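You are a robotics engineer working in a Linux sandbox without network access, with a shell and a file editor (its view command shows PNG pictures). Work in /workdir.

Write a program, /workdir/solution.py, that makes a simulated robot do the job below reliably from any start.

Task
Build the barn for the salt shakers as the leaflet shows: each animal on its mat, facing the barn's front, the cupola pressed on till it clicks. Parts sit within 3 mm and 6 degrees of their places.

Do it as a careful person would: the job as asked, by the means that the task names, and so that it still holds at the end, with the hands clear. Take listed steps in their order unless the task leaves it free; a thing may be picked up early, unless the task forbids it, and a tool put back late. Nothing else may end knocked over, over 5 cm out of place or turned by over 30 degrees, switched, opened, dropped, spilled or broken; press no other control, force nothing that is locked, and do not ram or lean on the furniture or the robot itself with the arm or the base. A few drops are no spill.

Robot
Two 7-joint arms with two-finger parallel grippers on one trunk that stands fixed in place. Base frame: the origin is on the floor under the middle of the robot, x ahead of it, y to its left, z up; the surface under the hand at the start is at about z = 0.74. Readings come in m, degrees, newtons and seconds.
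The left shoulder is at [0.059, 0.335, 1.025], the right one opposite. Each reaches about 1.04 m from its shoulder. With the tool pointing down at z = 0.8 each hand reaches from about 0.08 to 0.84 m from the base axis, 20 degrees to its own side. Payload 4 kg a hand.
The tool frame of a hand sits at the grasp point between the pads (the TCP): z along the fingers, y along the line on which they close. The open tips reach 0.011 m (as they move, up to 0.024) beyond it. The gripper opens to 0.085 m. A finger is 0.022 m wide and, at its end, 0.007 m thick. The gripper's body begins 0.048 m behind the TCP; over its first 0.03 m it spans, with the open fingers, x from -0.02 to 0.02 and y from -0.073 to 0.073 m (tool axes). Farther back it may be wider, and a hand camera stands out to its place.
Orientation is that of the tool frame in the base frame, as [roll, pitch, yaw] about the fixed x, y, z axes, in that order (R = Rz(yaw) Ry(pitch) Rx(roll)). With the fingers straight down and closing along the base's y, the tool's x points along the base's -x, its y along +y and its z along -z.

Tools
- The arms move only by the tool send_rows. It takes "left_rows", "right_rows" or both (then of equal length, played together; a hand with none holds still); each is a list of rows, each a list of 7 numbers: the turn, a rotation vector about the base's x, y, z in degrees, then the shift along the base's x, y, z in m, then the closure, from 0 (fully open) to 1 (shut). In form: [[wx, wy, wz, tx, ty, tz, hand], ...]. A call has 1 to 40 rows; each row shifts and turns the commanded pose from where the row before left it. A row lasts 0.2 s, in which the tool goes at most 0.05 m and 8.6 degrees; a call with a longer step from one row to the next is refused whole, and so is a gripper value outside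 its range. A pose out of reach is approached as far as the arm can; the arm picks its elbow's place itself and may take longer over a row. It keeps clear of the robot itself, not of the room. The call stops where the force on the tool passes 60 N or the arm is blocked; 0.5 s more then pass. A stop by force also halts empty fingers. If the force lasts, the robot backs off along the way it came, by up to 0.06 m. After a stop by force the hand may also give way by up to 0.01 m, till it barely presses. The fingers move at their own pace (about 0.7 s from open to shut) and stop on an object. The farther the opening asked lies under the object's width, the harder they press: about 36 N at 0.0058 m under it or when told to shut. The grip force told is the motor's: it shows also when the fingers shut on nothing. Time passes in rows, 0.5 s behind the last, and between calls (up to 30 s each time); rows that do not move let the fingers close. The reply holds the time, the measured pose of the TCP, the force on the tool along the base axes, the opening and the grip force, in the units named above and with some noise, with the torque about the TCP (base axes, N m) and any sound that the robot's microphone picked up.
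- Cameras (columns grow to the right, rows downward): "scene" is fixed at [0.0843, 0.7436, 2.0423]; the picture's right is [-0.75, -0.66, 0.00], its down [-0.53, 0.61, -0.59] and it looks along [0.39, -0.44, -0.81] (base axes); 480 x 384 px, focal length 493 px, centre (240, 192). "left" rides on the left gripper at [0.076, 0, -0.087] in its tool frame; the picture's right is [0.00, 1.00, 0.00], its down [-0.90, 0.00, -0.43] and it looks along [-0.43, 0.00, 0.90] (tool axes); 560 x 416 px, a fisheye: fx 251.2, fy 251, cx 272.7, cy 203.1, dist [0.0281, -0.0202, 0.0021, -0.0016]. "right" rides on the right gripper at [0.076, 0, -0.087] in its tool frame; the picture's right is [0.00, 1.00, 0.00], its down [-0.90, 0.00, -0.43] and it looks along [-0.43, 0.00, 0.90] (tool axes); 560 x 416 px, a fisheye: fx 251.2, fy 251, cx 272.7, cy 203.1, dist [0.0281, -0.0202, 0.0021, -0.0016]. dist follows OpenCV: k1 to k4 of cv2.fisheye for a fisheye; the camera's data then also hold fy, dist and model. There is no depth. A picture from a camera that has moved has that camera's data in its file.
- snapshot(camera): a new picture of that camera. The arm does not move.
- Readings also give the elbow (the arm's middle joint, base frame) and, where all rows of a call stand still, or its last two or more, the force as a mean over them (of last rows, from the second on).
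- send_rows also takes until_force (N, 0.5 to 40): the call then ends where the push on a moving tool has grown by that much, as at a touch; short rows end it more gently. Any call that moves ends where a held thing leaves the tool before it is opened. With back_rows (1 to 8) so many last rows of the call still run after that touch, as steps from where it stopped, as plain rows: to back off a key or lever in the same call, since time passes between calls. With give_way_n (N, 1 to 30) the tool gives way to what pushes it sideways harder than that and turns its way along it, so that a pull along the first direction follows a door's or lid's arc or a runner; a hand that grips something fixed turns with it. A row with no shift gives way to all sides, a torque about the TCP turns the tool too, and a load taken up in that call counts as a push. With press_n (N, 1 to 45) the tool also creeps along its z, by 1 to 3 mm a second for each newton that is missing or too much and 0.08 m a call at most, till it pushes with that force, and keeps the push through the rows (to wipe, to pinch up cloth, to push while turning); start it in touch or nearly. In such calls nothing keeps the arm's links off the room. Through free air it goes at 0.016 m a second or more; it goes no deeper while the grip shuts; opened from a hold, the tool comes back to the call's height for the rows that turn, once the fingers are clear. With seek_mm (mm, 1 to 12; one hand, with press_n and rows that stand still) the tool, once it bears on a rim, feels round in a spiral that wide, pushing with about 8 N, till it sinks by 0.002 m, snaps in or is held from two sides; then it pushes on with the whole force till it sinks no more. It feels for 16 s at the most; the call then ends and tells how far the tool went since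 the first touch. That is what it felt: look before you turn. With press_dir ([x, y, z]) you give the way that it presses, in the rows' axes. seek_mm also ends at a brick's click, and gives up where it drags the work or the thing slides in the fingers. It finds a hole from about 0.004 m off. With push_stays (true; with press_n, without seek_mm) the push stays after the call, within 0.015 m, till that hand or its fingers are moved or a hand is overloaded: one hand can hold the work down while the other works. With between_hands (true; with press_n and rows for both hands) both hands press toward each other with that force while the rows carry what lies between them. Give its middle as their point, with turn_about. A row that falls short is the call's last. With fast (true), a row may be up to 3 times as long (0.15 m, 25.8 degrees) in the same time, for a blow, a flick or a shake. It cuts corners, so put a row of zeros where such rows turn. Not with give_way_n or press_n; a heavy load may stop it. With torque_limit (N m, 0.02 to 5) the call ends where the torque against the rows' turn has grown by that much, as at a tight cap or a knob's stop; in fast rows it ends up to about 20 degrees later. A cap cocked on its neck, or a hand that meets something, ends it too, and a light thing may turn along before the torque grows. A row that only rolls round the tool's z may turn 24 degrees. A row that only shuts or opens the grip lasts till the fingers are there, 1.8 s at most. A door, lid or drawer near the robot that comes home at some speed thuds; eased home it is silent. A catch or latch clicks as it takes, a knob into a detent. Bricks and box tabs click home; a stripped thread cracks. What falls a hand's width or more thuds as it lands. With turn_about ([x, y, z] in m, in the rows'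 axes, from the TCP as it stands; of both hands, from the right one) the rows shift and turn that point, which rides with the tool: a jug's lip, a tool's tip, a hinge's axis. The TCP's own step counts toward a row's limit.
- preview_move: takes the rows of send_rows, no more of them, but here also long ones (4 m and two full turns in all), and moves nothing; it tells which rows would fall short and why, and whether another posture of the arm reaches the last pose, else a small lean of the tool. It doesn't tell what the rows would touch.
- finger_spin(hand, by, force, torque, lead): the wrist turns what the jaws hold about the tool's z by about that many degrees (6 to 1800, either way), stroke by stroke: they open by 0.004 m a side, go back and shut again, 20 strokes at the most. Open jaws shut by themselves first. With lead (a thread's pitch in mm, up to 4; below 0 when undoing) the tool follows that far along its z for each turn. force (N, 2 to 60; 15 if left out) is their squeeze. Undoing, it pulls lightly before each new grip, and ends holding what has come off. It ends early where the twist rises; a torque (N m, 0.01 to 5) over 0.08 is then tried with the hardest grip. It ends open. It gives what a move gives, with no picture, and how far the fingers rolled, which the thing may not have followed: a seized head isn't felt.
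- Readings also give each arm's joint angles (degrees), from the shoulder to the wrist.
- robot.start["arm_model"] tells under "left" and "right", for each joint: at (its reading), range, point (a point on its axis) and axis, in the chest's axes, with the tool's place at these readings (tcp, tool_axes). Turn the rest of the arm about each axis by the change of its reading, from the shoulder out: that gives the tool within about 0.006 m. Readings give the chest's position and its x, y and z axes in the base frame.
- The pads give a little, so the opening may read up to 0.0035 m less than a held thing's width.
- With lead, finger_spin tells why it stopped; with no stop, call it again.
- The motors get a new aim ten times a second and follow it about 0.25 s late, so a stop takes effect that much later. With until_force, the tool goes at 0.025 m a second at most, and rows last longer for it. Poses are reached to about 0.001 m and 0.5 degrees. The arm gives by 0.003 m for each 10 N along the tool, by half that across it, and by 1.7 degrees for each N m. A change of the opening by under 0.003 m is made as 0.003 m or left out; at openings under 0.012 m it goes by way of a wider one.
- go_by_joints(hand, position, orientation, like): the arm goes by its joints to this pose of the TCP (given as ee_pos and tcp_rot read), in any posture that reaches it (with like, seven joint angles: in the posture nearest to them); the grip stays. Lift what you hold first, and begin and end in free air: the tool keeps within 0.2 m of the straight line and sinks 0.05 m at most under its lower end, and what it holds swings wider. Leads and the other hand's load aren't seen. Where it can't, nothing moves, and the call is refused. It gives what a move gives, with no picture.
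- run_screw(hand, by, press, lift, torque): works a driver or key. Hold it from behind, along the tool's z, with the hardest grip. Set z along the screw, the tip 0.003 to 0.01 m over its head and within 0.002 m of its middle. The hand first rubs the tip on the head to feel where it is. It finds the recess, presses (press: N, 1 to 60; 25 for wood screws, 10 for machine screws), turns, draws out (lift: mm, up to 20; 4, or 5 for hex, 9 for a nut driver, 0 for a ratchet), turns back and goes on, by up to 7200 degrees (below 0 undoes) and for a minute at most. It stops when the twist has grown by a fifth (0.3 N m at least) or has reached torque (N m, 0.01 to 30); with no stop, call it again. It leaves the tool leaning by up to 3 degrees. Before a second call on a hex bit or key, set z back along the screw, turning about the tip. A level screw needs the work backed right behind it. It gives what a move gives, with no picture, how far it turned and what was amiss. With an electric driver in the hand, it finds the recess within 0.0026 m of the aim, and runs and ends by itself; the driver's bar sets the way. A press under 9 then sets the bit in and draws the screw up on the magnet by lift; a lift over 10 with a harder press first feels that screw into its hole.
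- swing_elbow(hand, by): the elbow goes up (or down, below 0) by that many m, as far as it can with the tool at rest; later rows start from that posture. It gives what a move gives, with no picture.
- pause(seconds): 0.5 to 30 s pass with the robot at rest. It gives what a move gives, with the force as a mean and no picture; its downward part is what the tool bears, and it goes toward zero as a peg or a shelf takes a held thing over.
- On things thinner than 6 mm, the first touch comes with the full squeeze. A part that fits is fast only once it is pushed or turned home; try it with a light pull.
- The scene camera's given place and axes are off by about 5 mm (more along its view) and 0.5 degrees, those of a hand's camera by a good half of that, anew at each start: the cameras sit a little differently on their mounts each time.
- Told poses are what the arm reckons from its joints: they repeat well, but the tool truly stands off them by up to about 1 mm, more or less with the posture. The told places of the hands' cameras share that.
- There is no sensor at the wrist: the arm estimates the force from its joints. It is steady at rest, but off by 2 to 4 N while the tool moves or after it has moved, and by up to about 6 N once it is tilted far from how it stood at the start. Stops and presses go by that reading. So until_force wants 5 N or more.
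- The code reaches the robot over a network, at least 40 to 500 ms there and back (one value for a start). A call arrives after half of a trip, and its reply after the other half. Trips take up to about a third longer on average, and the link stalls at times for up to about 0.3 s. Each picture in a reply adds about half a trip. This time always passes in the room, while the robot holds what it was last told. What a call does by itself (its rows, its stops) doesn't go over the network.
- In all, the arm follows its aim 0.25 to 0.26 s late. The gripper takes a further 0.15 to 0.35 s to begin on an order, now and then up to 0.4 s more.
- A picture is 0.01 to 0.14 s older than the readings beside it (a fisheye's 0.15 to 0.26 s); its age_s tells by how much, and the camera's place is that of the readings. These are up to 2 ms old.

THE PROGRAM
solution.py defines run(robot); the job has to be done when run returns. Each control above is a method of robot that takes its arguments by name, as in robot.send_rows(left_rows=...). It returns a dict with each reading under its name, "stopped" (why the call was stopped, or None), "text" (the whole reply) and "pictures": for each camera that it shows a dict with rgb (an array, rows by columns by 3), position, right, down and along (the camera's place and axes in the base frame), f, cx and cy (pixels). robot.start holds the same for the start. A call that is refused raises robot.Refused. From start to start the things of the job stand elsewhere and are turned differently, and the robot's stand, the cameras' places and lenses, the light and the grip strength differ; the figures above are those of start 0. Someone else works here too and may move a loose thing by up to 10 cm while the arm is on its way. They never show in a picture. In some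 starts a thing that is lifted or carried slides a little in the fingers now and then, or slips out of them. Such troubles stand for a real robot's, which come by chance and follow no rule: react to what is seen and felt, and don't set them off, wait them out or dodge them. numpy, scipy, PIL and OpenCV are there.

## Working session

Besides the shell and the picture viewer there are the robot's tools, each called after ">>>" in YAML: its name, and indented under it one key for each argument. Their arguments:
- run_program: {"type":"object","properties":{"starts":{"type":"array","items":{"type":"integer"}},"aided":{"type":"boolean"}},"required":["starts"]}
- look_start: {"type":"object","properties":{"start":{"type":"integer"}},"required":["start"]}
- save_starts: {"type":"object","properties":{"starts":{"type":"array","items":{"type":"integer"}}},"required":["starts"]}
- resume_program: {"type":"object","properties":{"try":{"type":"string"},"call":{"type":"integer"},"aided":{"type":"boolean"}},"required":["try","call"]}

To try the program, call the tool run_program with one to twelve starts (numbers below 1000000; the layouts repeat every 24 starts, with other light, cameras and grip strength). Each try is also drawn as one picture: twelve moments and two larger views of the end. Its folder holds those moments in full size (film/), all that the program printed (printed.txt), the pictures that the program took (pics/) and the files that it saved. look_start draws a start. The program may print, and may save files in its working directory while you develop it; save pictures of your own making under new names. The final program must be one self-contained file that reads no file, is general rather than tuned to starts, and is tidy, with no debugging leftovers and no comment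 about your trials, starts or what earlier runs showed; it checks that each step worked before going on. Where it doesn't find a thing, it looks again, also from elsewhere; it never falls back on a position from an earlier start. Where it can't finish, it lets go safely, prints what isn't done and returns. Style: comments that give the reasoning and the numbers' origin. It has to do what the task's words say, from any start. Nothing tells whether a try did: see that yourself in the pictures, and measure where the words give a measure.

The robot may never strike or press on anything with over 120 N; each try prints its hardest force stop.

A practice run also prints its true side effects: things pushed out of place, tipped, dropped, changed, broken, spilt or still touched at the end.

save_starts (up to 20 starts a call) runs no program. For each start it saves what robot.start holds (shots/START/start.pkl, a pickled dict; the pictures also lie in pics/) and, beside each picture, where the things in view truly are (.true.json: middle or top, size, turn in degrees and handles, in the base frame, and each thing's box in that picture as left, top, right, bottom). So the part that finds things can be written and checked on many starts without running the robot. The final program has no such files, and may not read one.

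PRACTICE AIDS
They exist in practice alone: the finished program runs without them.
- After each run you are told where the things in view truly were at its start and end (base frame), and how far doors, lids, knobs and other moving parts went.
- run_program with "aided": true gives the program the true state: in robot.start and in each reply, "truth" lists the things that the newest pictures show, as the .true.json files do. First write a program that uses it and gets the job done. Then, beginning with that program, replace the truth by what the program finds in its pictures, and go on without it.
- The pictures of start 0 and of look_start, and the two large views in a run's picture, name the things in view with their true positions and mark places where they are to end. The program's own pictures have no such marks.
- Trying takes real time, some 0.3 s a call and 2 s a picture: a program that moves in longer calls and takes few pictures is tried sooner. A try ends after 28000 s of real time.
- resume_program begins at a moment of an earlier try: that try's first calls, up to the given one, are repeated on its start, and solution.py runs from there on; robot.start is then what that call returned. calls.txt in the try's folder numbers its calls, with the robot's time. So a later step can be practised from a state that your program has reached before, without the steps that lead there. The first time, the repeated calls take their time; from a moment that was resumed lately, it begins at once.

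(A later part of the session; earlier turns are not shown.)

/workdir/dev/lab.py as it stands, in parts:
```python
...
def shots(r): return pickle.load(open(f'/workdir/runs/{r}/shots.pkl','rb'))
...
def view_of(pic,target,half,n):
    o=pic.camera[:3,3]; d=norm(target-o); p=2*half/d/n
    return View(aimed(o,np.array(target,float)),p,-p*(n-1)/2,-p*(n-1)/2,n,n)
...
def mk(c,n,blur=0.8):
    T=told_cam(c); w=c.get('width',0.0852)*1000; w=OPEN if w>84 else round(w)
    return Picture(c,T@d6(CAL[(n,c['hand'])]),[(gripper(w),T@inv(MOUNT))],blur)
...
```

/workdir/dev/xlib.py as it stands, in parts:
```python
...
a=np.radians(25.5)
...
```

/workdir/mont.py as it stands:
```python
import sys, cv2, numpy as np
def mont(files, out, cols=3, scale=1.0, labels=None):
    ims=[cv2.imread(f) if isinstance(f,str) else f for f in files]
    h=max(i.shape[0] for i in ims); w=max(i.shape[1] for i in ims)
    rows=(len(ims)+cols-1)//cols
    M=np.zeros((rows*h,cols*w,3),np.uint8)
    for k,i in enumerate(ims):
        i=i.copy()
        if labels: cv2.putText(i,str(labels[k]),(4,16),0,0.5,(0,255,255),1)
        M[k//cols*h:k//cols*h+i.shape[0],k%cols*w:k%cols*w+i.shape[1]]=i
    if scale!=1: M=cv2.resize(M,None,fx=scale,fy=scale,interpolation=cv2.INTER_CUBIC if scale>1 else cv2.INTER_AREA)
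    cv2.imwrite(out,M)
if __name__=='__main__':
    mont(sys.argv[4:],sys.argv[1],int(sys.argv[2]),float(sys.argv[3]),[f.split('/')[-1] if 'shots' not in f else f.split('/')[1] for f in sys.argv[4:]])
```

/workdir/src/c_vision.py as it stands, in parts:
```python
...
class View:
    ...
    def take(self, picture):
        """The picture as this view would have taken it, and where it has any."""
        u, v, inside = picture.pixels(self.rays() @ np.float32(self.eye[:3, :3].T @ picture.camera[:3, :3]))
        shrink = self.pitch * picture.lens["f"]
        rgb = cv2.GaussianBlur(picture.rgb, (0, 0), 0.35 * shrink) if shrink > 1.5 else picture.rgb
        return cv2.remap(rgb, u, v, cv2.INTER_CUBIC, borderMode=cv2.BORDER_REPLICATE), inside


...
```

```bash
cd /workdir && cat src/b_shapes.py && cat dev/s_rack.txt
```

```text
# ----------------------------------------------------------------------------
# The kit, measured with the hand cameras.
# ----------------------------------------------------------------------------

TABLE_Z = 740
TABLE_GREY = (170, 170, 170)
GREEN, YELLOW, RED, TRIM = (80, 115, 62), (195, 160, 70), (140, 42, 38), (215, 210, 195)
WOOD, BOARD, SLATE, BLACK, GOLD = (205, 155, 95), (150, 112, 75), (75, 78, 88), (36, 36, 36), (190, 150, 55)

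TAB = 10
STALL, SIDE, MAT_Y, BACK_Y, GATE_Y = 83.2, 124.7, 4.5, 46, -39.5


def slot(x, y, length, width, top, colour):
    return box(around(x, length), around(y, width), around(top, 1), colour, paint=True)


def mat(x, y, top, colour):
    return Egg((x, y, top), (22, 22, 0.5), colour, paint=True)


def tab(x, width, thickness, colour):
    return box(around(x, width), thickness, (-TAB, 0), colour)


def bar(a, b, width, thickness, colour=TRIM):
    """A strip of trim from a to b (x, z), on both faces of a plate."""
    side = unit((a[1] - b[1], b[0] - a[0])) * width / 2
    return plate([np.add(end, sign * side) for end in (a, b) for sign in (-1, 1)], thickness + 1, colour, paint=True)


def framed(x, width, low, high, strip, thickness, crossed):
    inner = around(x, width - 2 * strip), (low + strip, high - strip)
    (x0, x1), (z0, z1) = inner
    bars = [((x0, z0), (x1, z1)), ((x0, z1), (x1, z0))] if crossed else [((x, z0), (x, z1))]
    return [box(around(x, width), thickness + 1, (low, high), TRIM, paint=True),
            box(inner[0], thickness + 1, inner[1], RED, paint=True), *(bar(a, b, strip, thickness) for a, b in bars)]


PIT = (30, 40, 26)
BASE = Shape(box(296, 132, (-20, 0), GREEN),
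             *(slot(x, BACK_Y, 31, 9, 0, PIT) for x in (-STALL, STALL)),
             *(slot(x, MAT_Y, 9, 41, 0, PIT) for x in (-SIDE, -STALL / 2, STALL / 2, SIDE)),
             *(slot(x, GATE_Y, 31, 7, 0, PIT) for x in (-STALL, 0, STALL)),
             *(mat(x, MAT_Y, 0, YELLOW) for x in (-STALL, 0, STALL)))

WALL_HIGH = 89
BACK_WALL = Shape(box(257, 8, (0, WALL_HIGH), RED), *(tab(x, 30, 8, RED) for x in (-STALL, STALL)),
                  *(s for x in (-STALL, 0, STALL) for s in framed(x, 37, 44, 77, 3.5, 8, crossed=False)))
END_WALL = Shape(box(72, 8, (0, WALL_HIGH), RED), tab(0, 40, 8, RED), box(24, 8, (WALL_HIGH, WALL_HIGH + TAB), RED),
                 *framed(0, 66, 4, 85, 5, 8, crossed=True))
DIVIDER = Shape(box(72, 8, (0, 50), WOOD), tab(0, 40, 8, WOOD))
GATE = Shape(box(68, 6, (0, 28), RED), tab(0, 30, 6, RED), *framed(0, 64, 2, 26, 3, 6, crossed=True))
GABLE = Shape(plate(mirrored([(95, 0), (95, 19), (68.5, 78), (0, 109)]), 6, RED),
              *(tab(x, 30, 6, RED) for x in (-50, 50)), *framed(0, 33, 58, 89, 3, 6, crossed=True))
RAIL = Shape(box(170, 6, (0, 4), TRIM), box(170, 6, (18, 22), TRIM), *(tab(x, 30, 6, TRIM) for x in (-50, 50)),
             *(box(around(x, 4), 4, (0, 22), TRIM) for x in np.linspace(-83, 83, 9)))
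RACK = Shape(box(270, 290, (-16, 0), BOARD))
RACK_PLACES = {"back wall": (0, 125), "gable": (0, 75), "left end wall": (-55, 25), "right end wall": (55, 25),
               "left divider": (-55, -25), "right divider": (55, -25),
               "left gate": (-98, -75), "middle gate": (0, -75), "right gate": (98, -75), "rail": (0, -125)}

SHAPES = {"base": BASE, "back wall": BACK_WALL, "gable": GABLE, "rail": RAIL, "rack": RACK,
          **dict.fromkeys(("left end wall", "right end wall"), END_WALL),
          **dict.fromkeys(("left divider", "right divider"), DIVIDER),
          **dict.fromkeys(("left gate", "middle gate", "right gate"), GATE)}


# ----------------------------------------------------------------------------
# The gripper, in its tool frame. It is drawn to hide what it hides, and its
# outline in its own camera's picture tells how that camera sits on its mount.
# ----------------------------------------------------------------------------

OPEN = 85.2
MOUNT = pose(76.4, 0, -87, pitch=-25.5) @ pose(yaw=90)     # the camera as the data sheet has it


def tip_rise(width):
    """How much farther than when open the fingers reach: they swing on links of 57.5 mm."""
    return math.sqrt(57.5 ** 2 - (37 + (width - OPEN) / 2) ** 2) - 44


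def tip_reach(width):
    return 11 + tip_rise(width)


@functools.lru_cache(maxsize=None)
def gripper(width):
    swing = np.array([(width - OPEN) / 2, tip_rise(width)])
    angle = math.atan2(37, 44) - math.atan2(*(swing + (37, 44)))
    root, crank = np.array([13.2, -77.5]), np.array([30.6, -83.5])
    inner, outer = swing + (50.2, -33.5), swing + (68.2, -40)
    knee = crank + spin((0, 0, math.degrees(angle)))[:2, :2] @ (31.5, -4.1)
    ring = np.array([(math.cos(a), math.sin(a)) for a in np.arange(16) * math.pi / 8])

    def link(a, b, radius):
        return np.r_[a + radius * ring, b + radius * ring]

    # Each piece: its half thickness along x and its (y, z) outline.
    pieces = [(7.1, swing + [(48, -35), (56, -35), (56, 4.6), (48, 4.6)]),
              (9.2, swing + [(50, -29.3), (68, -35.8), (68, -41.9), (46, -41.9)]),
              (12.15, link(inner, 0.6 * inner + 0.4 * root, 5.75)),
              (17.3, link(0.63 * inner + 0.37 * root, root, 5.95)),
              (12, link(outer, knee, 5.95)), (11, link(knee, crank, 6.5)),
              (8, [(0, -49.4), (8.2, -47.2), (15.95, -47.2), (15.95, -60), (0, -60)]),
              (10.9, [(0, -51.3), (15.95, -51.3), (20.15, -53.45), (26, -60), (0, -60)]),
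              (7.7, [(0, -58), (20, -58), (32, -66), (44.6, -85), (0, -90)])]
    pad = np.add(mirrored([(10.9, -26.1), (10.9, 8.05), (7.9, 11.1)]), (0, swing[1]))
    pads = [plate(pad, side * (swing[0] + np.array([42.65, 49.25])), BLACK) for side in (-1, 1)]
    rest = [Hull([(x, side * y, z) for x in (-half, half) for y, z in outline], BLACK)
            for half, outline in pieces for side in (-1, 1)]
    return Shape(*pads, *rest, shaded=False)
WALL_HIGH = «89»
BACK_WALL = Shape(box(«257», 8, (0, WALL_HIGH), RED),
                  *(s for x in (-STALL, 0, STALL) for s in framed(x, «37», «44», «77», «3.5|1», 8, crossed=False)))
END_WALL = Shape(box(«72», 8, (0, WALL_HIGH), RED), box(«24», 8, (WALL_HIGH, «99»), RED),
                 *framed(0, «70», «2», «87», «5|1», 8, crossed=True))
DIVIDER = Shape(box(«72», 8, (0, «50»), WOOD))
GATE = Shape(box(«68», 6, (0, «28»), RED), *framed(0, «66», «1», «27», «3|1», 6, crossed=True))
GABLE = Shape(plate(mirrored([(«95», 0), («95», «19»), («68.5», «78»), (0, «109»)]), 6, RED),
              *framed(0, «33», «58», «89», «3|1», 6, crossed=True))
RAIL = Shape(box(170, 6, (0, «4»), TRIM), box(170, 6, («18», «22»), TRIM),
             *(box(around(x, «4|1»), «4|1», (0, 20), TRIM) for x in np.linspace(-1, 1, 9)*«83»))
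RACK = Shape(box(«270», («-145», «145»), (-16, 0), BOARD), slot(«121|4»,«0|4»,«8»,«8»,0,(30,25,18)))
a,b,c=«55»,«55»,«98»
PARTS=[(RACK,I4),(BACK_WALL,pose(0,125)),(GABLE,pose(0,«75|1»)),(RAIL,pose(0,-125))]+[(END_WALL,pose(x,«25|1»)) for x in (-a,a)]+[(DIVIDER,pose(x,«-25|1»)) for x in (-b,b)]+[(GATE,pose(x,«-75|1»)) for x in (-c,0,c)]
```

```bash
cd /workdir && cat src/c_vision.py && cat dev/lab.py
```

```text
# ----------------------------------------------------------------------------
# Vision: draw the shapes where they are thought to be, and move them until the
# drawing's edges lie on the picture's. Edges are taken relative to the colours
# around them, so that neither exposure nor colour cast changes them.
# ----------------------------------------------------------------------------

FISHEYE_REACH = 1.10    # rad off the axis at which the fisheye's round frame begins


class Picture:
    """A hand camera's picture, with the true pose of the camera and what rode on the hand."""

    def __init__(self, data, camera, riders, blur=0.9):
        self.rgb = np.float32(data["rgb"])
        self.lens = {key: data[key] for key in ("f", "fy", "cx", "cy", "dist")}
        self.camera, self.riders, self.blur = camera, riders, blur

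    def pixels(self, rays):
        """Where rays (in the camera's axes) meet the picture, and whether they do."""
        lens = self.lens
        off = np.hypot(rays[..., 0], rays[..., 1]) + 1e-9
        angle = np.arctan2(off, rays[..., 2])
        bent = angle * np.polyval([*lens["dist"][::-1], 1], angle * angle) / off
        u, v = lens["f"] * bent * rays[..., 0] + lens["cx"] - 0.5, lens["fy"] * bent * rays[..., 1] + lens["cy"] - 0.5
        height, width = self.rgb.shape[:2]
        inside = (angle < FISHEYE_REACH) & (u > 1) & (v > 1) & (u < width - 2) & (v < height - 2)
        return np.float32(u), np.float32(v), inside

    def shows(self, points):
        return self.pixels(apply(inv(self.camera), points))[2]


class View:
    """A pinhole camera with square pixels of `pitch` rad; pixel (0, 0) looks along (left, top, 1)."""

    def __init__(self, eye, pitch, left, top, width, height):
        self.eye, self.pitch, self.left, self.top = eye, pitch, left, top
        self.width, self.height = width, height
        self.x = np.float32(left + pitch * np.arange(width))[None, :]
        self.y = np.float32(top + pitch * np.arange(height))[:, None]

    def finer(self, times):
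        inset = self.pitch * (1 - 1 / times) / 2
        return View(self.eye, self.pitch / times, self.left - inset, self.top - inset,
                    self.width * times, self.height * times)

    def rays(self):
        return np.dstack(np.broadcast_arrays(self.x, self.y, np.float32(1)))

    def window(self, points):
        """Rows and columns that cover points given in the view's axes, or None."""
        depth = points[:, 2]
        if depth.max() <= 1:
            return None
        if depth.min() <= 1:
            return slice(0, self.height), slice(0, self.width)
        at = (points[:, :2] / depth[:, None] - (self.left, self.top)) / self.pitch
        (c0, r0), (c1, r1) = np.maximum(at.min(0), 0), np.minimum(at.max(0) + 1, (self.width, self.height))
        return (slice(int(r0), int(r1)), slice(int(c0), int(c1))) if int(c0) < int(c1) and int(r0) < int(r1) else None

    def take(self, picture):
        """The picture as this view would have taken it, and where it has any."""
        u, v, inside = picture.pixels(self.rays() @ np.float32(self.eye[:3, :3].T @ picture.camera[:3, :3]))
        shrink = self.pitch * picture.lens["f"]
        rgb = cv2.GaussianBlur(picture.rgb, (0, 0), 0.35 * shrink) if shrink > 1.5 else picture.rgb
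        return cv2.remap(rgb, u, v, cv2.INTER_CUBIC, borderMode=cv2.BORDER_REPLICATE), inside


def aimed(origin, target):
    """A camera pose that looks at the target, with the world's up at the picture's top."""
    along = unit(target - origin)
    right = unit(np.cross(along + (1e-4, 0, 0), (0, 0, 1)))
    right = unit(right - along * (right @ along))
    return frame(origin, np.c_[right, np.cross(along, right), along])


def draw(view, things):
    """Colour, inverse depth and index (-1 for bare table) of the (shape, pose) things."""
    size = view.height, view.width
    colour, light = np.empty((*size, 3), np.float32), np.ones(size, np.float32)
    colour[:] = TABLE_GREY
    near, owner = np.zeros(size, np.float32), np.full(size, -1, np.int16)
    for index, (shape, T) in enumerate(things):
        eye = inv(T) @ view.eye
        seen = inv(eye)
        if view.window(apply(seen, shape.corners)) is None:
            continue
        for solid in shape.solids:
            window = view.window(apply(seen, solid.corners))
            if window is None:
                continue
            x, y = view.x[:, window[1]], view.y[window[0]]
            if solid.paint:
                rows, columns = np.nonzero(owner[window] == index)
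                points = np.c_[x[0, columns], y[rows, 0], np.ones(len(rows))] / near[window][rows, columns, None]
                inside = solid.outside(apply(eye, points)) < 0
                colour[window][rows[inside], columns[inside]] = solid.colour
                continue
            hit = solid.cast(eye, x, y)
            if hit is not None:
                ahead = hit[0] > near[window]
                near[window][ahead], owner[window][ahead], colour[window][ahead] = hit[0][ahead], index, solid.colour
                # The room is lit from above: in the pictures an upright face has 0.68 of a top's brightness.
                light[window][ahead] = 0.68 + 0.32 * (hit[1](ahead) @ T[2, :3]) if shape.shaded else 1
    return colour * light[..., None], near, owner


# Brightness and two colour differences. Colour counts more, since shadows leave it alone.
OPPONENTS = np.float32([[1 / 3, 1 / 3, 1 / 3], [1.2, -1.2, 0], [0.5, 0.5, -1]])


def slopes(image):
    return [cv2.Sobel(image, cv2.CV_32F, *order, scale=1 / 8) for order in ((1, 0), (0, 1))]


def edges(rgb, blur):
    """Six gradients a pixel, scaled so that any clear edge has about the same strength."""
    level = cv2.blur(cv2.blur(rgb, (21, 21)), (21, 21)) + 25       # the 25 keeps grain out of the blacks
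    g = np.dstack([(s / level) @ OPPONENTS.T for s in slopes(cv2.GaussianBlur(rgb, (0, 0), blur))])
    return g / np.sqrt(cv2.GaussianBlur((g * g).sum(2), (0, 0), 2.5) + 0.025 ** 2)[..., None]


def grown(mask, by):
    return cv2.dilate(np.uint8(mask), cv2.getStructuringElement(cv2.MORPH_ELLIPSE, (2 * by + 1,) * 2)) > 0


class Match:
    """The drawn edges of some things in one picture, as 3D points that can be moved over it."""

    CELL = 7    # px; within a cell the drawn and the seen edges are taken to differ by one factor

    def __init__(self, picture, things, others, coarseness):
        self.count = 0
        points = np.concatenate([apply(T, shape.skin(12)) for shape, T in things])
        points = points[picture.shows(points)]
        if len(points) < 4:
            return
        origin = picture.camera[:3, 3]
        towards = points - origin
        eye = aimed(origin, origin + (towards / np.linalg.norm(towards, axis=1, keepdims=True)).mean(0))
        local = apply(inv(eye), points)
        flat = np.clip(local[:, :2] / np.maximum(local[:, 2:], 1), -1.6, 1.6)
        pitch = coarseness / picture.lens["f"]
        margin = 8 * pitch + 0.02
        low, span = flat.min(0) - margin, np.ptp(flat, axis=0) + 2 * margin
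        pitch = max(pitch, coarseness * math.sqrt(span.prod() / 150000))
        view = self.view = View(eye, pitch, *low, *(int(s / pitch) for s in span))
        times = int(np.clip(math.sqrt(120000 / (view.width * view.height)), 1, 3))
        colour, near, owner = draw(view.finer(times), things + others + picture.riders)
        size = view.width, view.height
        own = (owner >= 0) & (owner < len(things))
        own_near = cv2.resize(cv2.dilate(near * own, np.ones((times, times), np.uint8)), size, interpolation=cv2.INTER_NEAREST_EXACT)
        other_near = cv2.resize(near * ~own, size, interpolation=cv2.INTER_NEAREST_EXACT)
        rgb, inside = view.take(picture)
        # An edge moves with the surface in front. Where that is another thing's, it tells nothing of ours.
        spread = cv2.dilate(own_near, cv2.getStructuringElement(cv2.MORPH_ELLIPSE, (7, 7)))
        usable = (spread > 0) & ~grown((other_near > 1.04 * spread) & (spread > 0) | ~inside, 3)
        self.rgb, self.drawn = rgb, cv2.resize(colour, size, interpolation=cv2.INTER_AREA)
        self.seen = edges(rgb, 0.8)
        drawn = edges(self.drawn, math.hypot(0.8, picture.blur / (pitch * picture.lens["f"])))
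        strength = cv2.GaussianBlur((drawn * drawn).sum(2), (0, 0), 1)
        rows, columns = np.nonzero(usable & (strength > 0.15))
        self.count = len(rows)
        if self.count == 0:
            return
        self.edges = drawn[rows, columns]
        self.slopes = np.stack([s[rows, columns] for s in slopes(drawn)], -1)
        self.points = apply(eye, view.rays()[rows, columns] / spread[rows, columns, None])
        self.cells = np.unique(rows // self.CELL * 10000 + columns // self.CELL, return_inverse=True)[1]

    def compare(self, move):
        """The seen edges under the points after a move, and the points in the view's axes."""
        view = self.view
        local = apply(inv(view.eye) @ move, self.points)
        at = np.float32((local[:, :2] / local[:, 2:] - (view.left, view.top)) / view.pitch)
        at = np.pad(at, ((0, -len(at) % 64), (0, 0))).reshape(-1, 64, 2)
        seen = [cv2.remap(self.seen[..., k:k + 3], at, None, cv2.INTER_CUBIC) for k in (0, 3)]
        return np.dstack(seen).reshape(-1, 6)[:self.count], local

    def step(self, move, pivot):
        """Gauss-Newton's matrix and right side for a further shift and turn in the axes of `pivot`."""
        seen, local = self.compare(move)
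        cells = self.cells
        both, drawn2, seen2 = (np.bincount(cells, (a * b).sum(1)) for a, b in
                               ((seen, self.edges), (self.edges, self.edges), (seen, seen)))
        gain = np.clip(both / drawn2, 0, 1.5)
        misfit = (seen2 - gain * both) / np.bincount(cells)
        weight = (1 / (0.1 + np.maximum(misfit, 0)))[cells]
        gain = gain[cells]
        pivot = inv(self.view.eye) @ pivot
        axes = pivot[:3, :3].T
        motion = np.concatenate([np.broadcast_to(axes, (self.count, 3, 3)),
                                 np.cross(axes, (local - pivot[:3, 3])[:, None]) * (math.pi / 180)], 1)
        flow = (motion[..., :2] - motion[..., 2:] * (local[:, :2] / local[:, 2:])[:, None]) \
            / (local[:, 2, None, None] * self.view.pitch)
        J = (self.slopes @ flow.transpose(0, 2, 1) * (gain * np.sqrt(weight))[:, None, None]).reshape(-1, 6)
        residual = ((seen - gain[:, None] * self.edges) * np.sqrt(weight)[:, None]).ravel()
        return J.T @ J, -J.T @ residual, (flow * flow).sum(2).mean(0) ** 0.5

    def sums(self, move):
        seen = self.compare(move)[0]
        return np.array([(seen * self.edges).sum(), (self.edges ** 2).sum(), (seen ** 2).sum()])


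class Fit:
    """What a fit found: the pose, how well its edges agree (-1 to 1), how many pixels
    took part, and the standard deviations (mm and degrees) that remain."""

    def __init__(self, T, score=0.0, count=0, doubt=np.full(6, np.inf)):
        self.pose, self.score, self.count, self.doubt = T, score, count, doubt


ON_TABLE = (30, 30, 0, 0, 0, 30)
SHARED_PIXELS = 60      # neighbouring pixels err together: this many count as one measurement


def fit(parts, guess, pictures, others=(), freedom=ON_TABLE, axes=np.eye(3), levels=(3, 1.7, 1)):
    """Refine the pose of a rigid group of (shape, pose in the group) from coarse to fine. `freedom` holds
    the standard deviations of the guess: shifts along and turns about `axes`, 0 for what is known."""
    free = np.flatnonzero(freedom)
    prior = 1 / np.array(freedom, float)[free] ** 2
    T, gone = guess, np.zeros(6)
    for coarseness in levels:
        things = [(shape, T @ place) for shape, place in parts]
        matches = [m for m in (Match(p, things, list(others), coarseness) for p in pictures) if m.count > 20]
        if not matches:
            return Fit(T)
        drawn_at = inv(T)
        for _ in range(12):
            steps = [m.step(T @ drawn_at, frame(T[:3, 3], axes)) for m in matches]
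            H = sum(s[0] for s in steps)[np.ix_(free, free)] / SHARED_PIXELS + np.diag(prior)
            delta = np.zeros(6)
            delta[free] = np.linalg.solve(H, sum(s[1] for s in steps)[free] / SHARED_PIXELS - prior * gone[free])
            pixels = max(norm(s[2] * delta) for s in steps)
            delta *= min(1, 1.5 / (pixels + 1e-9))
            gone += delta
            T = frame(T[:3, 3] + axes @ delta[:3], spin(axes @ delta[3:]) @ T[:3, :3])
            if pixels < 0.03:
                break
    both, drawn2, seen2 = sum(m.sums(T @ drawn_at) for m in matches)
    doubt = np.zeros(6)
    doubt[free] = np.sqrt(np.diag(np.linalg.inv(H)))
    return Fit(T, both / math.sqrt(drawn2 * seen2 + 1e-9), sum(m.count for m in matches), doubt)
"dev helpers on top of the src pieces"
import glob,pickle,json,sys,time,os
os.environ.setdefault('OMP_NUM_THREADS','1'); os.environ.setdefault('OPENBLAS_NUM_THREADS','1')
sys.path.insert(0,'/workdir')
for _f in sorted(glob.glob('/workdir/src/*.py')): exec(compile(open(_f).read(),_f,'exec'))
from mont import mont
np.set_printoptions(precision=2,suppress=True,linewidth=200)
def told_cam(c):
    R=np.array([c['right'],c['down'],c['along']]).T; U,_,V=np.linalg.svd(R)
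    return frame(np.array(c['position'])*1000,U@V)
def d6(d): return frame(d[:3],spin(np.array(d[3:6],float)))
def to6(T): return np.r_[T[:3,3],Rotation.from_matrix(T[:3,:3]).as_rotvec(degrees=True)]
def survey_pics(n): return pickle.load(open(glob.glob(f'/workdir/runs/00[89]_start{n}/shots.pkl')[0],'rb'))
def shots(r): return pickle.load(open(f'/workdir/runs/{r}/shots.pkl','rb'))
def xyy(T): return np.array([*T[:3,3],heading(T)])
def view_of(pic,target,half,n):
    o=pic.camera[:3,3]; d=norm(target-o); p=2*half/d/n
    return View(aimed(o,np.array(target,float)),p,-p*(n-1)/2,-p*(n-1)/2,n,n)
def outline(view,things):
    col,near,own=draw(view,things)
    l=np.log(col+10); e=np.zeros(near.shape,bool)
    e[:,1:]|=(np.abs(l[:,1:]-l[:,:-1]).max(2)>0.07)|(np.abs(near[:,1:]-near[:,:-1])>0.02*near[:,1:]); e[1:]|=(np.abs(l[1:]-l[:-1]).max(2)>0.07)|(np.abs(near[1:]-near[:-1])>0.02*near[1:])
    return e,col
def overlay(pic,things,target,half,n=300,gamma=0.8,view=None,both=False,alpha=0.6):
    v=view or view_of(pic,target,half,n); rgb,_=v.take(pic); im=np.clip(255*(np.maximum(rgb,0)/255)**gamma,0,255)
    e,col=outline(v,things+pic.riders); raw=im.copy(); im[e]=im[e]*(1-alpha)+alpha*np.array([0,255,255])
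    if both: im=np.vstack([raw,np.clip(255*(col/255)**gamma,0,255),im]) if both==2 else np.vstack([raw,im])
    return np.uint8(im[...,::-1])
def shape_fit(build,p0,sig,views,iters=6,times=2,verbose=True,step=None,blur=1.15,freeze=None):
    """build(p,k) -> (things, others, picture) for view k. views: list of View. sig: prior sd per parameter"""
    p=np.array(p0,float); sig=np.array(sig,float); free=np.flatnonzero(sig)
    step=np.minimum(sig*0.3,np.where(sig>=8,2.0,0.3)) if step is None else np.array(step,float)
    def rend(p,k,full=False):
        th,ot,pic,v=build(p,k,views[k]); col,near,own=draw(v.finer(times),th+ot)
        e=edges(cv2.resize(col,(v.width,v.height),interpolation=cv2.INTER_AREA),blur)
        if not full: return e
        own=cv2.resize(own,(v.width,v.height),interpolation=cv2.INTER_NEAREST_EXACT); near=cv2.resize(near,(v.width,v.height),interpolation=cv2.INTER_NEAREST_EXACT)
        mine=(own>=0)&(own<len(th)); rgb,inside=v.take(pic); sp=cv2.dilate(near*mine,np.ones((7,7),np.uint8))
        return e,edges(rgb,0.8),(sp>0)&~grown(~inside|((near*~mine>1.04*sp)&(sp>0)),3)
    for it in range(iters):
        H=np.zeros((len(free),)*2); g=np.zeros(len(free)); S=np.zeros(3)
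        for k in range(len(views)):
            e,s,m=rend(p,k,True); B=lambda a:cv2.GaussianBlur(a,(0,0),2.5)
            es,ee,ss=B((e*s).sum(2)),B((e*e).sum(2)),B((s*s).sum(2))
            gain=np.clip(es/(ee+0.02),0,1.3); w=1/(0.1+np.maximum(ss-gain*es,0)); m&=ee>0.05
            gw=(gain*np.sqrt(w))[m][:,None]; r=((s-gain[...,None]*e)[m]*np.sqrt(w[m])[:,None]).ravel()
            S+=[(e*s)[m].sum(),(e*e)[m].sum(),(s*s)[m].sum()]
            J=np.zeros((len(free),len(r)),np.float32)
            for j,i in enumerate(free):
                if freeze and freeze(i,k): continue
                a=p.copy(); a[i]+=step[i]; b=p.copy(); b[i]-=step[i]
                J[j]=((rend(a,k)-rend(b,k))[m]*gw).ravel()/(2*step[i])
            H+=J@J.T; g+=J@r
        H=H/60+np.diag(1/sig[free]**2); g=g/60-(p-p0)[free]/sig[free]**2
        d=np.linalg.solve(H,g); d=np.clip(d*1.2,-4*step[free],4*step[free]); p[free]+=d
        if verbose: print(it,'score %.3f'%(S[0]/np.sqrt(S[1]*S[2])),'max step %.2f'%np.abs(d/step[free]).max(),flush=True)
    sd=np.zeros(len(p)); sd[free]=np.sqrt(np.diag(np.linalg.inv(H)))
    return p,sd
I4=np.eye(4); DOWN=pose(pitch=180)
CAL=pickle.load(open('/workdir/dev/calib.pkl','rb'))
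CAL[(15,'right')]=np.load('/workdir/dev/c15r.npy')[:6]
def mk(c,n,blur=0.8):
    T=told_cam(c); w=c.get('width',0.0852)*1000; w=OPEN if w>84 else round(w)
    return Picture(c,T@d6(CAL[(n,c['hand'])]),[(gripper(w),T@inv(MOUNT))],blur)
def truth(S):
    o={}
    for c in S:
        for t in c.get('truth') or []:
            if t not in o.setdefault(t['name'],[]): o[t['name']].append(t)
    return o
def tpose(t,z): return pose(t['centre'][0]*1000,t['centre'][1]*1000,z,t['yaw'])
import re
class Snip:
    "source with «value» or «value|sd» marks; the snippet must set PARTS=[(shape,pose)..]"
    def __init__(s,src):
        s.bits=re.split('«(.*?)»',src); m=[b.split('|') for b in s.bits[1::2]]
        s.p=np.array([float(a[0]) for a in m]); s.sig=np.array([float(a[1]) if len(a)>1 else 2. for a in m]); s.cache={}
    def text(s,p,nd=None,marks=False):
        b=list(s.bits)
        f=lambda v:repr(float(v)) if nd is None else ('%g'%(round(v,nd)+0))
        b[1::2]=[('«%s|%g»'%(f(v),g) if marks else f(v)) for v,g in zip(p,s.sig)]
        return ''.join(b)
    def make(s,p=None):
        p=s.p if p is None else p; k=p.tobytes()
        if k not in s.cache:
            if len(s.cache)>400: s.cache.clear()
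            env=dict(globals()); exec(s.text(p),env); s.cache[k]=env['PARTS']
        return s.cache[k]
def snip_fit(sn,pics,poses,views,others=None,iters=4,times=2,blur=1.1):
    def build(p,k,v): return [(s,poses[k]@q) for s,q in sn.make(p)],(others[k] if others else [])+pics[k].riders,pics[k],v
    sn.p,sd=shape_fit(build,sn.p,sn.sig,views,iters=iters,times=times,blur=blur); return sd
def auto_view(pic,parts,T,c=1): return Match(pic,[(s,T@q) for s,q in parts],[],c).view
def colours(pics,things_k,views):
    "median seen colour for each drawn colour, relative to the table/ref"
    acc={}
    for p,th,v in zip(pics,things_k,views):
        col,near,own=draw(v,th+p.riders); flat=draw(v,[(Shape(*s.solids,shaded=False),T) for s,T in th]+p.riders)[0]; rgb,ins=v.take(p)
        key=(flat@[65536,256,1]).astype(int)
        for k in np.unique(key):
            m=cv2.erode(np.uint8((key==k)&ins),np.ones((2,2),np.uint8))>0
            if m.sum()>3: acc.setdefault(k,[]).append(rgb[m]/(col[m]/flat[m]))
    return {(k>>16,(k>>8)&255,k&255):np.median(np.concatenate(v),0) for k,v in acc.items()}
```

```bash
cd /workdir && cat dev/xlib.py && ps aux | grep python | head && ls dev v | head -80; cat v/rack.log
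```

```text
import numpy as np, cv2, pickle, json
from scipy.spatial.transform import Rotation as Rot
CAM_P=np.array([0.076,0,-0.087]); 
a=np.radians(25.5)
CAM_R=np.array([[0,1,0],[-np.cos(a),0,-np.sin(a)],[-np.sin(a),0,np.cos(a)]]).T
class X:
    def __init__(s,robot):
        s.r=robot; s.last=robot.start; s.grip={'left':0.,'right':0.}; s.n=0; s.log=[]
    def pose(s,h):
        return np.array(s.last[h+'_ee_pos']), Rot.from_euler('xyz',s.last[h+'_tcp_rot'],degrees=True).as_matrix()
    def send(s,h,rows,**kw):
        s.last=s.r.send_rows(**{h+'_rows':[list(map(float,x)) for x in rows]},**kw)
        if s.last['stopped']: print('STOPPED',s.last['stopped'])
        return s.last
    def move(s,h,p,R=None,step=0.04,ang=8,**kw):
        p0,R0=s.pose(h)
        if R is None: R=R0
        w=Rot.from_matrix(R@R0.T).as_rotvec(degrees=True); d=np.array(p)-p0
        n=int(max(1,np.ceil(np.linalg.norm(d)/step),np.ceil(np.linalg.norm(w)/ang)))
        rows=[[*(w/n),*(d/n),s.grip[h]]]*n
        while rows:
            s.send(h,rows[:40],**kw); rows=rows[40:]
            if s.last['stopped']: break
        p1,R1=s.pose(h)
        print(h,'err mm',np.round((p1-p)*1e3,1),'deg',np.round(Rot.from_matrix(R1@R.T).as_rotvec(degrees=True),2),'q',s.last[h+'_joint angles'],'F',s.last[h+'_ft_force'],'t',s.last['time'])
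        return s.last
    def hand(s,h,g):
        s.grip[h]=g; s.send(h,[[0,0,0,0,0,0,g]])
        print(h,'grip',g,s.last[h+'_width'],s.last[h+'_finger_force'],s.last['time'])
    def snap(s,h,tag=''):
        s.r.pause(seconds=0.5)
        r=s.r.snapshot(camera=h)
        d=dict(r['pictures'][h]); d['tag']=tag; d['hand']=h
        d['pose']=s.pose(h); d['width']=s.last[h+'_width']; d['truth']=r.get('truth')
        s.log.append(d); pickle.dump(s.log,open('shots.pkl','wb'))
        return d
    def look(s,h,target,along,dist,down,tag=''):
        along=np.array(along,float); along/=np.linalg.norm(along)
        down=np.array(down,float); down-=along*(down@along); down/=np.linalg.norm(down)
        Rc=np.array([np.cross(down,along),down,along]).T
        R=Rc@CAM_R.T
        p=np.array(target)-along*dist-R@CAM_P
        s.move(h,p,R); return s.snap(h,tag)
def down(yaw):
    "yaw 0: camera on the robot's side, closing along y"
    return Rot.from_euler('xyz',[180,0,180+yaw],degrees=True).as_matrix()
def ori(yaw,lean=0,side=0):
    return (Rot.from_euler('z',yaw,degrees=True)*Rot.from_euler('y',-lean,degrees=True)*Rot.from_euler('x',side,degrees=True)).as_matrix()@down(0)
class Y(X):
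    def __init__(s,robot):
        super().__init__(robot); s.cmd={}; s.v=False; s.ang={'left':np.zeros(3),'right':np.zeros(3)}
    def go(s,h,p,yaw=None,lean=0,side=0,about=None,step=0.04,rest=0,**kw):
        "about: interpolate the offset from this point in the yawed frame"
        p0,R0=s.cmd.get(h) or s.pose(h); a0=s.ang[h]; a1=np.array([a0[0] if yaw is None else yaw,lean,side],float); p=np.array(p,float)
        n=int(max(1,np.ceil(np.linalg.norm(p-p0)/step),np.ceil(np.linalg.norm(a1-a0)/7.5)))
        rows=[];pp,Rp=p0,R0
        for i in range(1,n+1):
            t=i/n; a=a0+(a1-a0)*t; R=ori(*a); q=p0+(p-p0)*t
            if about is not None:
                Z=lambda y:Rot.from_euler('z',y,degrees=True).as_matrix()
                q=about+Z(a[0])@((1-t)*Z(-a0[0])@(p0-about)+t*Z(-a1[0])@(p-about))
            rows.append([*Rot.from_matrix(R@Rp.T).as_rotvec(degrees=True),*(q-pp),s.grip[h]]); pp,Rp=q,R
        rows+=[[0,0,0,0,0,0,s.grip[h]]]*rest
        while rows:
            s.send(h,rows[:40],**kw); rows=rows[40:]
            if s.last['stopped']: break
        s.ang[h]=a1; s.cmd[h]=None if s.last['stopped'] else (pp,Rp)
        p1,R1=s.pose(h)
        if np.linalg.norm(p1-p)>0.003: s.cmd[h]=None
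        if s.v or np.linalg.norm(p1-p)>0.0015: print(h,np.round(p,3),a1,'err',np.round((p1-p)*1e3,1),np.round(Rot.from_matrix(R1@Rp.T).as_rotvec(degrees=True),1),'q',s.last[h+'_joint angles'],'F',s.last[h+'_ft_force'],'t',s.last['time'])
    def view(s,h,T,yaw,lean,dist,off=0,tag='',orbit=True):
        "target off degrees above the optical axis (away from the fingers)"
        R=ori(yaw,lean); T=np.array(T,float)
        d=R@CAM_R@np.array([0,-np.sin(np.radians(off)),np.cos(np.radians(off))])
        s.go(h,T-d*dist-R@CAM_P,yaw,lean,about=T if orbit else None,rest=2); return s.snap(h,tag)
    def snap(s,h,tag=''):
        r=s.r.snapshot(camera=h); r=s.r.snapshot(camera=h) if False else r
        if h+'_ee_pos' in r: s.last=r
        d=dict(r['pictures'][h]); d['tag']=tag; d['hand']=h
        d['pose']=s.pose(h); d['width']=s.last[h+'_width']; d['truth']=r.get('truth'); d['q']=s.last[h+'_joint angles']
        s.log.append(d)
        return d
    def save(s): pickle.dump(s.log,open('shots.pkl','wb'))
agent     2919  0.0  0.0   4320  2652 ?        S    17:40   0:00 grep python
dev:
c15l.npy
c15r.npy
calib.pkl
cam.py
data.py
gp.pkl
grip0.py
lab.py
s_rack.txt
x1.py
x2.py
x3.py
x4.py
x5.py
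xlib.py

v:
a.png
b.png
c.png
d.png
e.png
rack.log
0 score 0.770 max step 4.00
1 score 0.783 max step 4.00
```

View /workdir/start0/pics/000_scene.png

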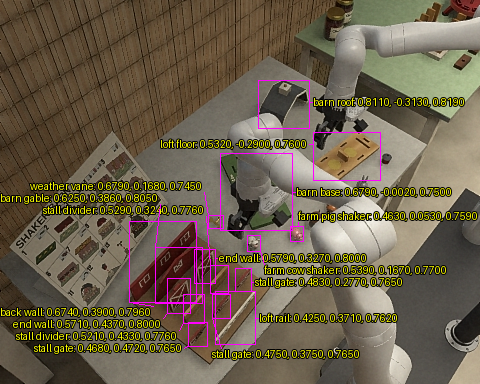

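```bash
cd /workdir && cat t.py; cat mont.py; cat dev/x4.py | head -70
```

```text
exec(open('dev/lab.py').read())
L=shots('005_start15')
R=pose(537.3,282.7,755.5,-96.15); sn=Snip(open('dev/s_rack.txt').read())
pics=[mk(L[i],15) for i in (14,17,21,23,24,25,26,29,31,33)]
for r in range(2):
    poses=[fit(sn.make(),R,[p],freedom=(30,30,3,1,1,30)).pose for p in pics]
    views=[auto_view(p,sn.make(),T) for p,T in zip(pics,poses)]
    sd=snip_fit(sn,pics,poses,views,iters=2,times=1)
print(sn.text(sn.p,1)); print(sd); print(np.mean([xyy(T) for T in poses],0))
c=colours(pics,[[(s,T@q) for s,q in sn.make()] for T in poses],views)
for k,v in c.items(): print(k,(v/c[(170,170,170)]*170).round())
import sys, cv2, numpy as np
def mont(files, out, cols=3, scale=1.0, labels=None):
    ims=[cv2.imread(f) if isinstance(f,str) else f for f in files]
    h=max(i.shape[0] for i in ims); w=max(i.shape[1] for i in ims)
    rows=(len(ims)+cols-1)//cols
    M=np.zeros((rows*h,cols*w,3),np.uint8)
    for k,i in enumerate(ims):
        i=i.copy()
        if labels: cv2.putText(i,str(labels[k]),(4,16),0,0.5,(0,255,255),1)
        M[k//cols*h:k//cols*h+i.shape[0],k%cols*w:k%cols*w+i.shape[1]]=i
    if scale!=1: M=cv2.resize(M,None,fx=scale,fy=scale,interpolation=cv2.INTER_CUBIC if scale>1 else cv2.INTER_AREA)
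    cv2.imwrite(out,M)
if __name__=='__main__':
    mont(sys.argv[4:],sys.argv[1],int(sys.argv[2]),float(sys.argv[3]),[f.split('/')[-1] if 'shots' not in f else f.split('/')[1] for f in sys.argv[4:]])
def Z(a): return Rot.from_euler('z',a,degrees=True).as_matrix()
def run(robot):
    x=Y(robot)
    B=np.array([0.56,-0.0453,0.76]); RB=Z(-84.0)
    def tr(*names):
        for t in robot.snapshot(camera='left').get('truth',[]):
            if t['name'] in names: print('   ',t['name'],t['centre'],t['yaw'],t['tilt'])
    def rd(h='left'): return (np.round(x.pose(h)[0]*1e3,1).tolist(),x.last[h+'_ft_force'],x.last[h+'_width'])
    if abs(robot.start['left_ee_pos'][0]-0.5092)<1e-4 and abs(robot.start['pictures']['left']['rgb'].mean()-MEAN)<1:
        h='left'; S=np.array([0.52,0.1,1.0])
        x.go('right',[0.5,-0.3,1.05],-270)
        x.go(h,S,180)
        x.view('right',S+[0,0,0.02],-270,55,0.22,10,'grip',orbit=False)
        x.go(h,S,270,rest=2); x.snap('right','grip')
        for g in (0.5,0.75,0.93): x.hand(h,g); x.snap('right','grip')
        K=np.array([0.662,0.27,0]); RK=Z(-96.2)
        x.hand(h,0.68)
        parts=(('back',[0.662,0.270],0.845,[0,.046],0),('end',[0.5567,0.2253],0.845,[-.1247,.0045],90),('div',[0.507,0.2308],0.806,[-.0416,.0045],90),('gate',[0.463,0.2912],0.784,[0,-.0395],0),('gable',[0.6123,0.2752],0.855,None,0),('rail',[0.4133,0.2965],0.778,None,0))
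        for name,p,top,slot,turn in parts:
            zg=top+0.004
            x.go(h,[*p,0.93],264); x.go(h,[*p,zg],264,step=0.025,rest=2); x.snap(h,name+'_pre'); x.hand(h,1); z0=x.pose(h)[0][2]
            x.go(h,[*p,zg+0.02],264,step=0.007); x.go(h,[*p,1.0],264)
            H=S+[0,0.03,(zg-0.746)*0.7]
            x.go(h,H,180,rest=2); x.snap('right',name); x.snap(h,name+'_held')
            if name in ('end','gate','back'): x.go(h,H,225 if name=='back' else 270,rest=2); x.snap('right',name)
            if slot is not None:
                q=B+RB@np.array([*slot,0]); yaw=276-turn
                x.go(h,[*q[:2],1.0],yaw); x.go(h,[*q[:2],zg+0.02],yaw,rest=2); x.snap(h,name+'_hover'); print(name,'hover',rd())
                x.go(h,[*q[:2],zg-0.004],yaw,step=0.003,until_force=8); print(name,'z0',z0,rd(),x.last['text'].split('\n')[0] if x.last['stopped'] else '')
                x.last=robot.pause(seconds=0.5); print(rd()); x.hand(h,0.82); x.go(h,[*q[:2],0.93],yaw); x.hand(h,0.68)
            else:
                x.go(h,[*p,1.0],264); x.go(h,[*p,zg+0.015],264); x.go(h,[*p,zg-0.004],264,step=0.003,until_force=8); print(name,'z0',z0,rd()); x.hand(h,0.68); x.go(h,[*p,0.93],264)
        x.go(h,[0.5,0.3,1.05],270)
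        h='right'; p=[0.707,-0.353]
        x.go(h,[0.6,-0.35,1.05],-193); x.go(h,[*p,0.95],-193); x.go(h,[*p,0.896],-193,step=0.02,rest=2); x.snap(h,'roof_pre'); x.hand(h,1)
        x.go(h,[*p,1.0],-193); x.go(h,[0.52,-0.15,1.1],-270,rest=2); x.snap(h,'roof_held')
        x.view('left',[0.52,-0.15,1.0],270,55,0.24,10,'roof',orbit=False)
        x.go(h,[0.52,-0.2,1.1],-225,rest=2); x.snap('left','roof')
        x.go(h,[0.52,-0.24,1.1],-180,rest=2); x.snap('left','roof'); x.last=robot.pause(seconds=1); print('roof',rd(h))
        x.go(h,[*p,0.98],-193); x.go(h,[*p,0.89],-193,until_force=6); print(rd(h)); x.hand(h,0); x.go(h,[*p,0.98],-193)
    else:
        h='left'; x.go('right',[0.45,-0.4,1.05],0)
        for g,F in ((0.1,8),(0.1,20),(1,15)):
            q=B+RB@np.array([0,-0.024 if g<1 else 0,0]); x.hand(h,g); x.go(h,[*q[:2],0.80],6,rest=2)
            x.go(h,[*q[:2],0.765],6,step=0.003,until_force=6); print('touch',g,rd())
            x.send(h,[[0,0,0,0,0,0,g]]*5,press_n=F); print('press',rd())
            x.send(h,[[0,0,0,0.003,0,0,g]]*7,press_n=F); print('drag',rd()); tr('barn base')
            x.send(h,[[0,0,-1.5,0,0,0,g]]*6,press_n=F); print('turn',rd()); tr('barn base')
            x.send(h,[[0,0,1.5,0,0,0,g]]*6+[[0,0,0,-0.003,0,0,g]]*7,press_n=F); print('back',rd()); tr('barn base')
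            x.cmd[h]=None; x.go(h,[*q[:2],0.82],6,rest=2)
        t=[t for t in robot.snapshot(camera='left')['truth'] if t['name']=='barn base'][0]
        q=np.array(t['centre'])+RB@np.array([0,0.0045,0]); yaw=t['yaw']+90
        x.hand(h,0.105); x.v=True; x.go(h,[*q[:2],0.79],yaw,rest=2); x.go(h,[*q[:2],0.79],yaw,rest=2); x.snap(h,'slots')
        x.go(h,[*q[:2],0.76],yaw,step=0.002,until_force=6); print('slots',rd())
        x.hand(h,1); x.last=robot.pause(seconds=1); print(rd()); p=x.pose(h)[0]
        x.go(h,p+[0,0,0.03],yaw,step=.006); x.last=robot.pause(seconds=1); print('lifted',rd()); tr('barn base')
        x.go(h,p+[0,0,0.03],yaw+10,step=.006); tr('barn base')
        x.go(h,p+[0,0,0.001],yaw,step=.006); x.hand(h,0.105); x.go(h,p+[0,0,0.05],yaw); tr('barn base')
    x.save()
MEAN=94.814370
```

```bash
cd /workdir && cat > t2.py <<'EOF'
exec(open('dev/lab.py').read())
L=shots('005_start15')
ims=[]
for i in (35,36,38,40,42,44):
    p=mk(L[i],15); v=view_of(p,np.array([490,-392,755.]),160,480); rgb,_=v.take(p); ims.append(np.uint8(np.clip(255*(np.maximum(rgb,0)/255)**0.8,0,255))[60:420,:,::-1])
mont(ims,'v/a.png',3,1,[35,36,38,40,42,44])
ims=[]
for i in range(45,54):
    p=mk(L[i],15); v=view_of(p,np.array([707,-353,820.]),140,420); rgb,_=v.take(p); ims.append(np.uint8(np.clip(255*(np.maximum(rgb,0)/255)**0.8,0,255))[...,::-1])
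mont(ims,'v/b.png',3,1,list(range(45,54)))
EOF
python t2.py
```

```text
(no output)
```

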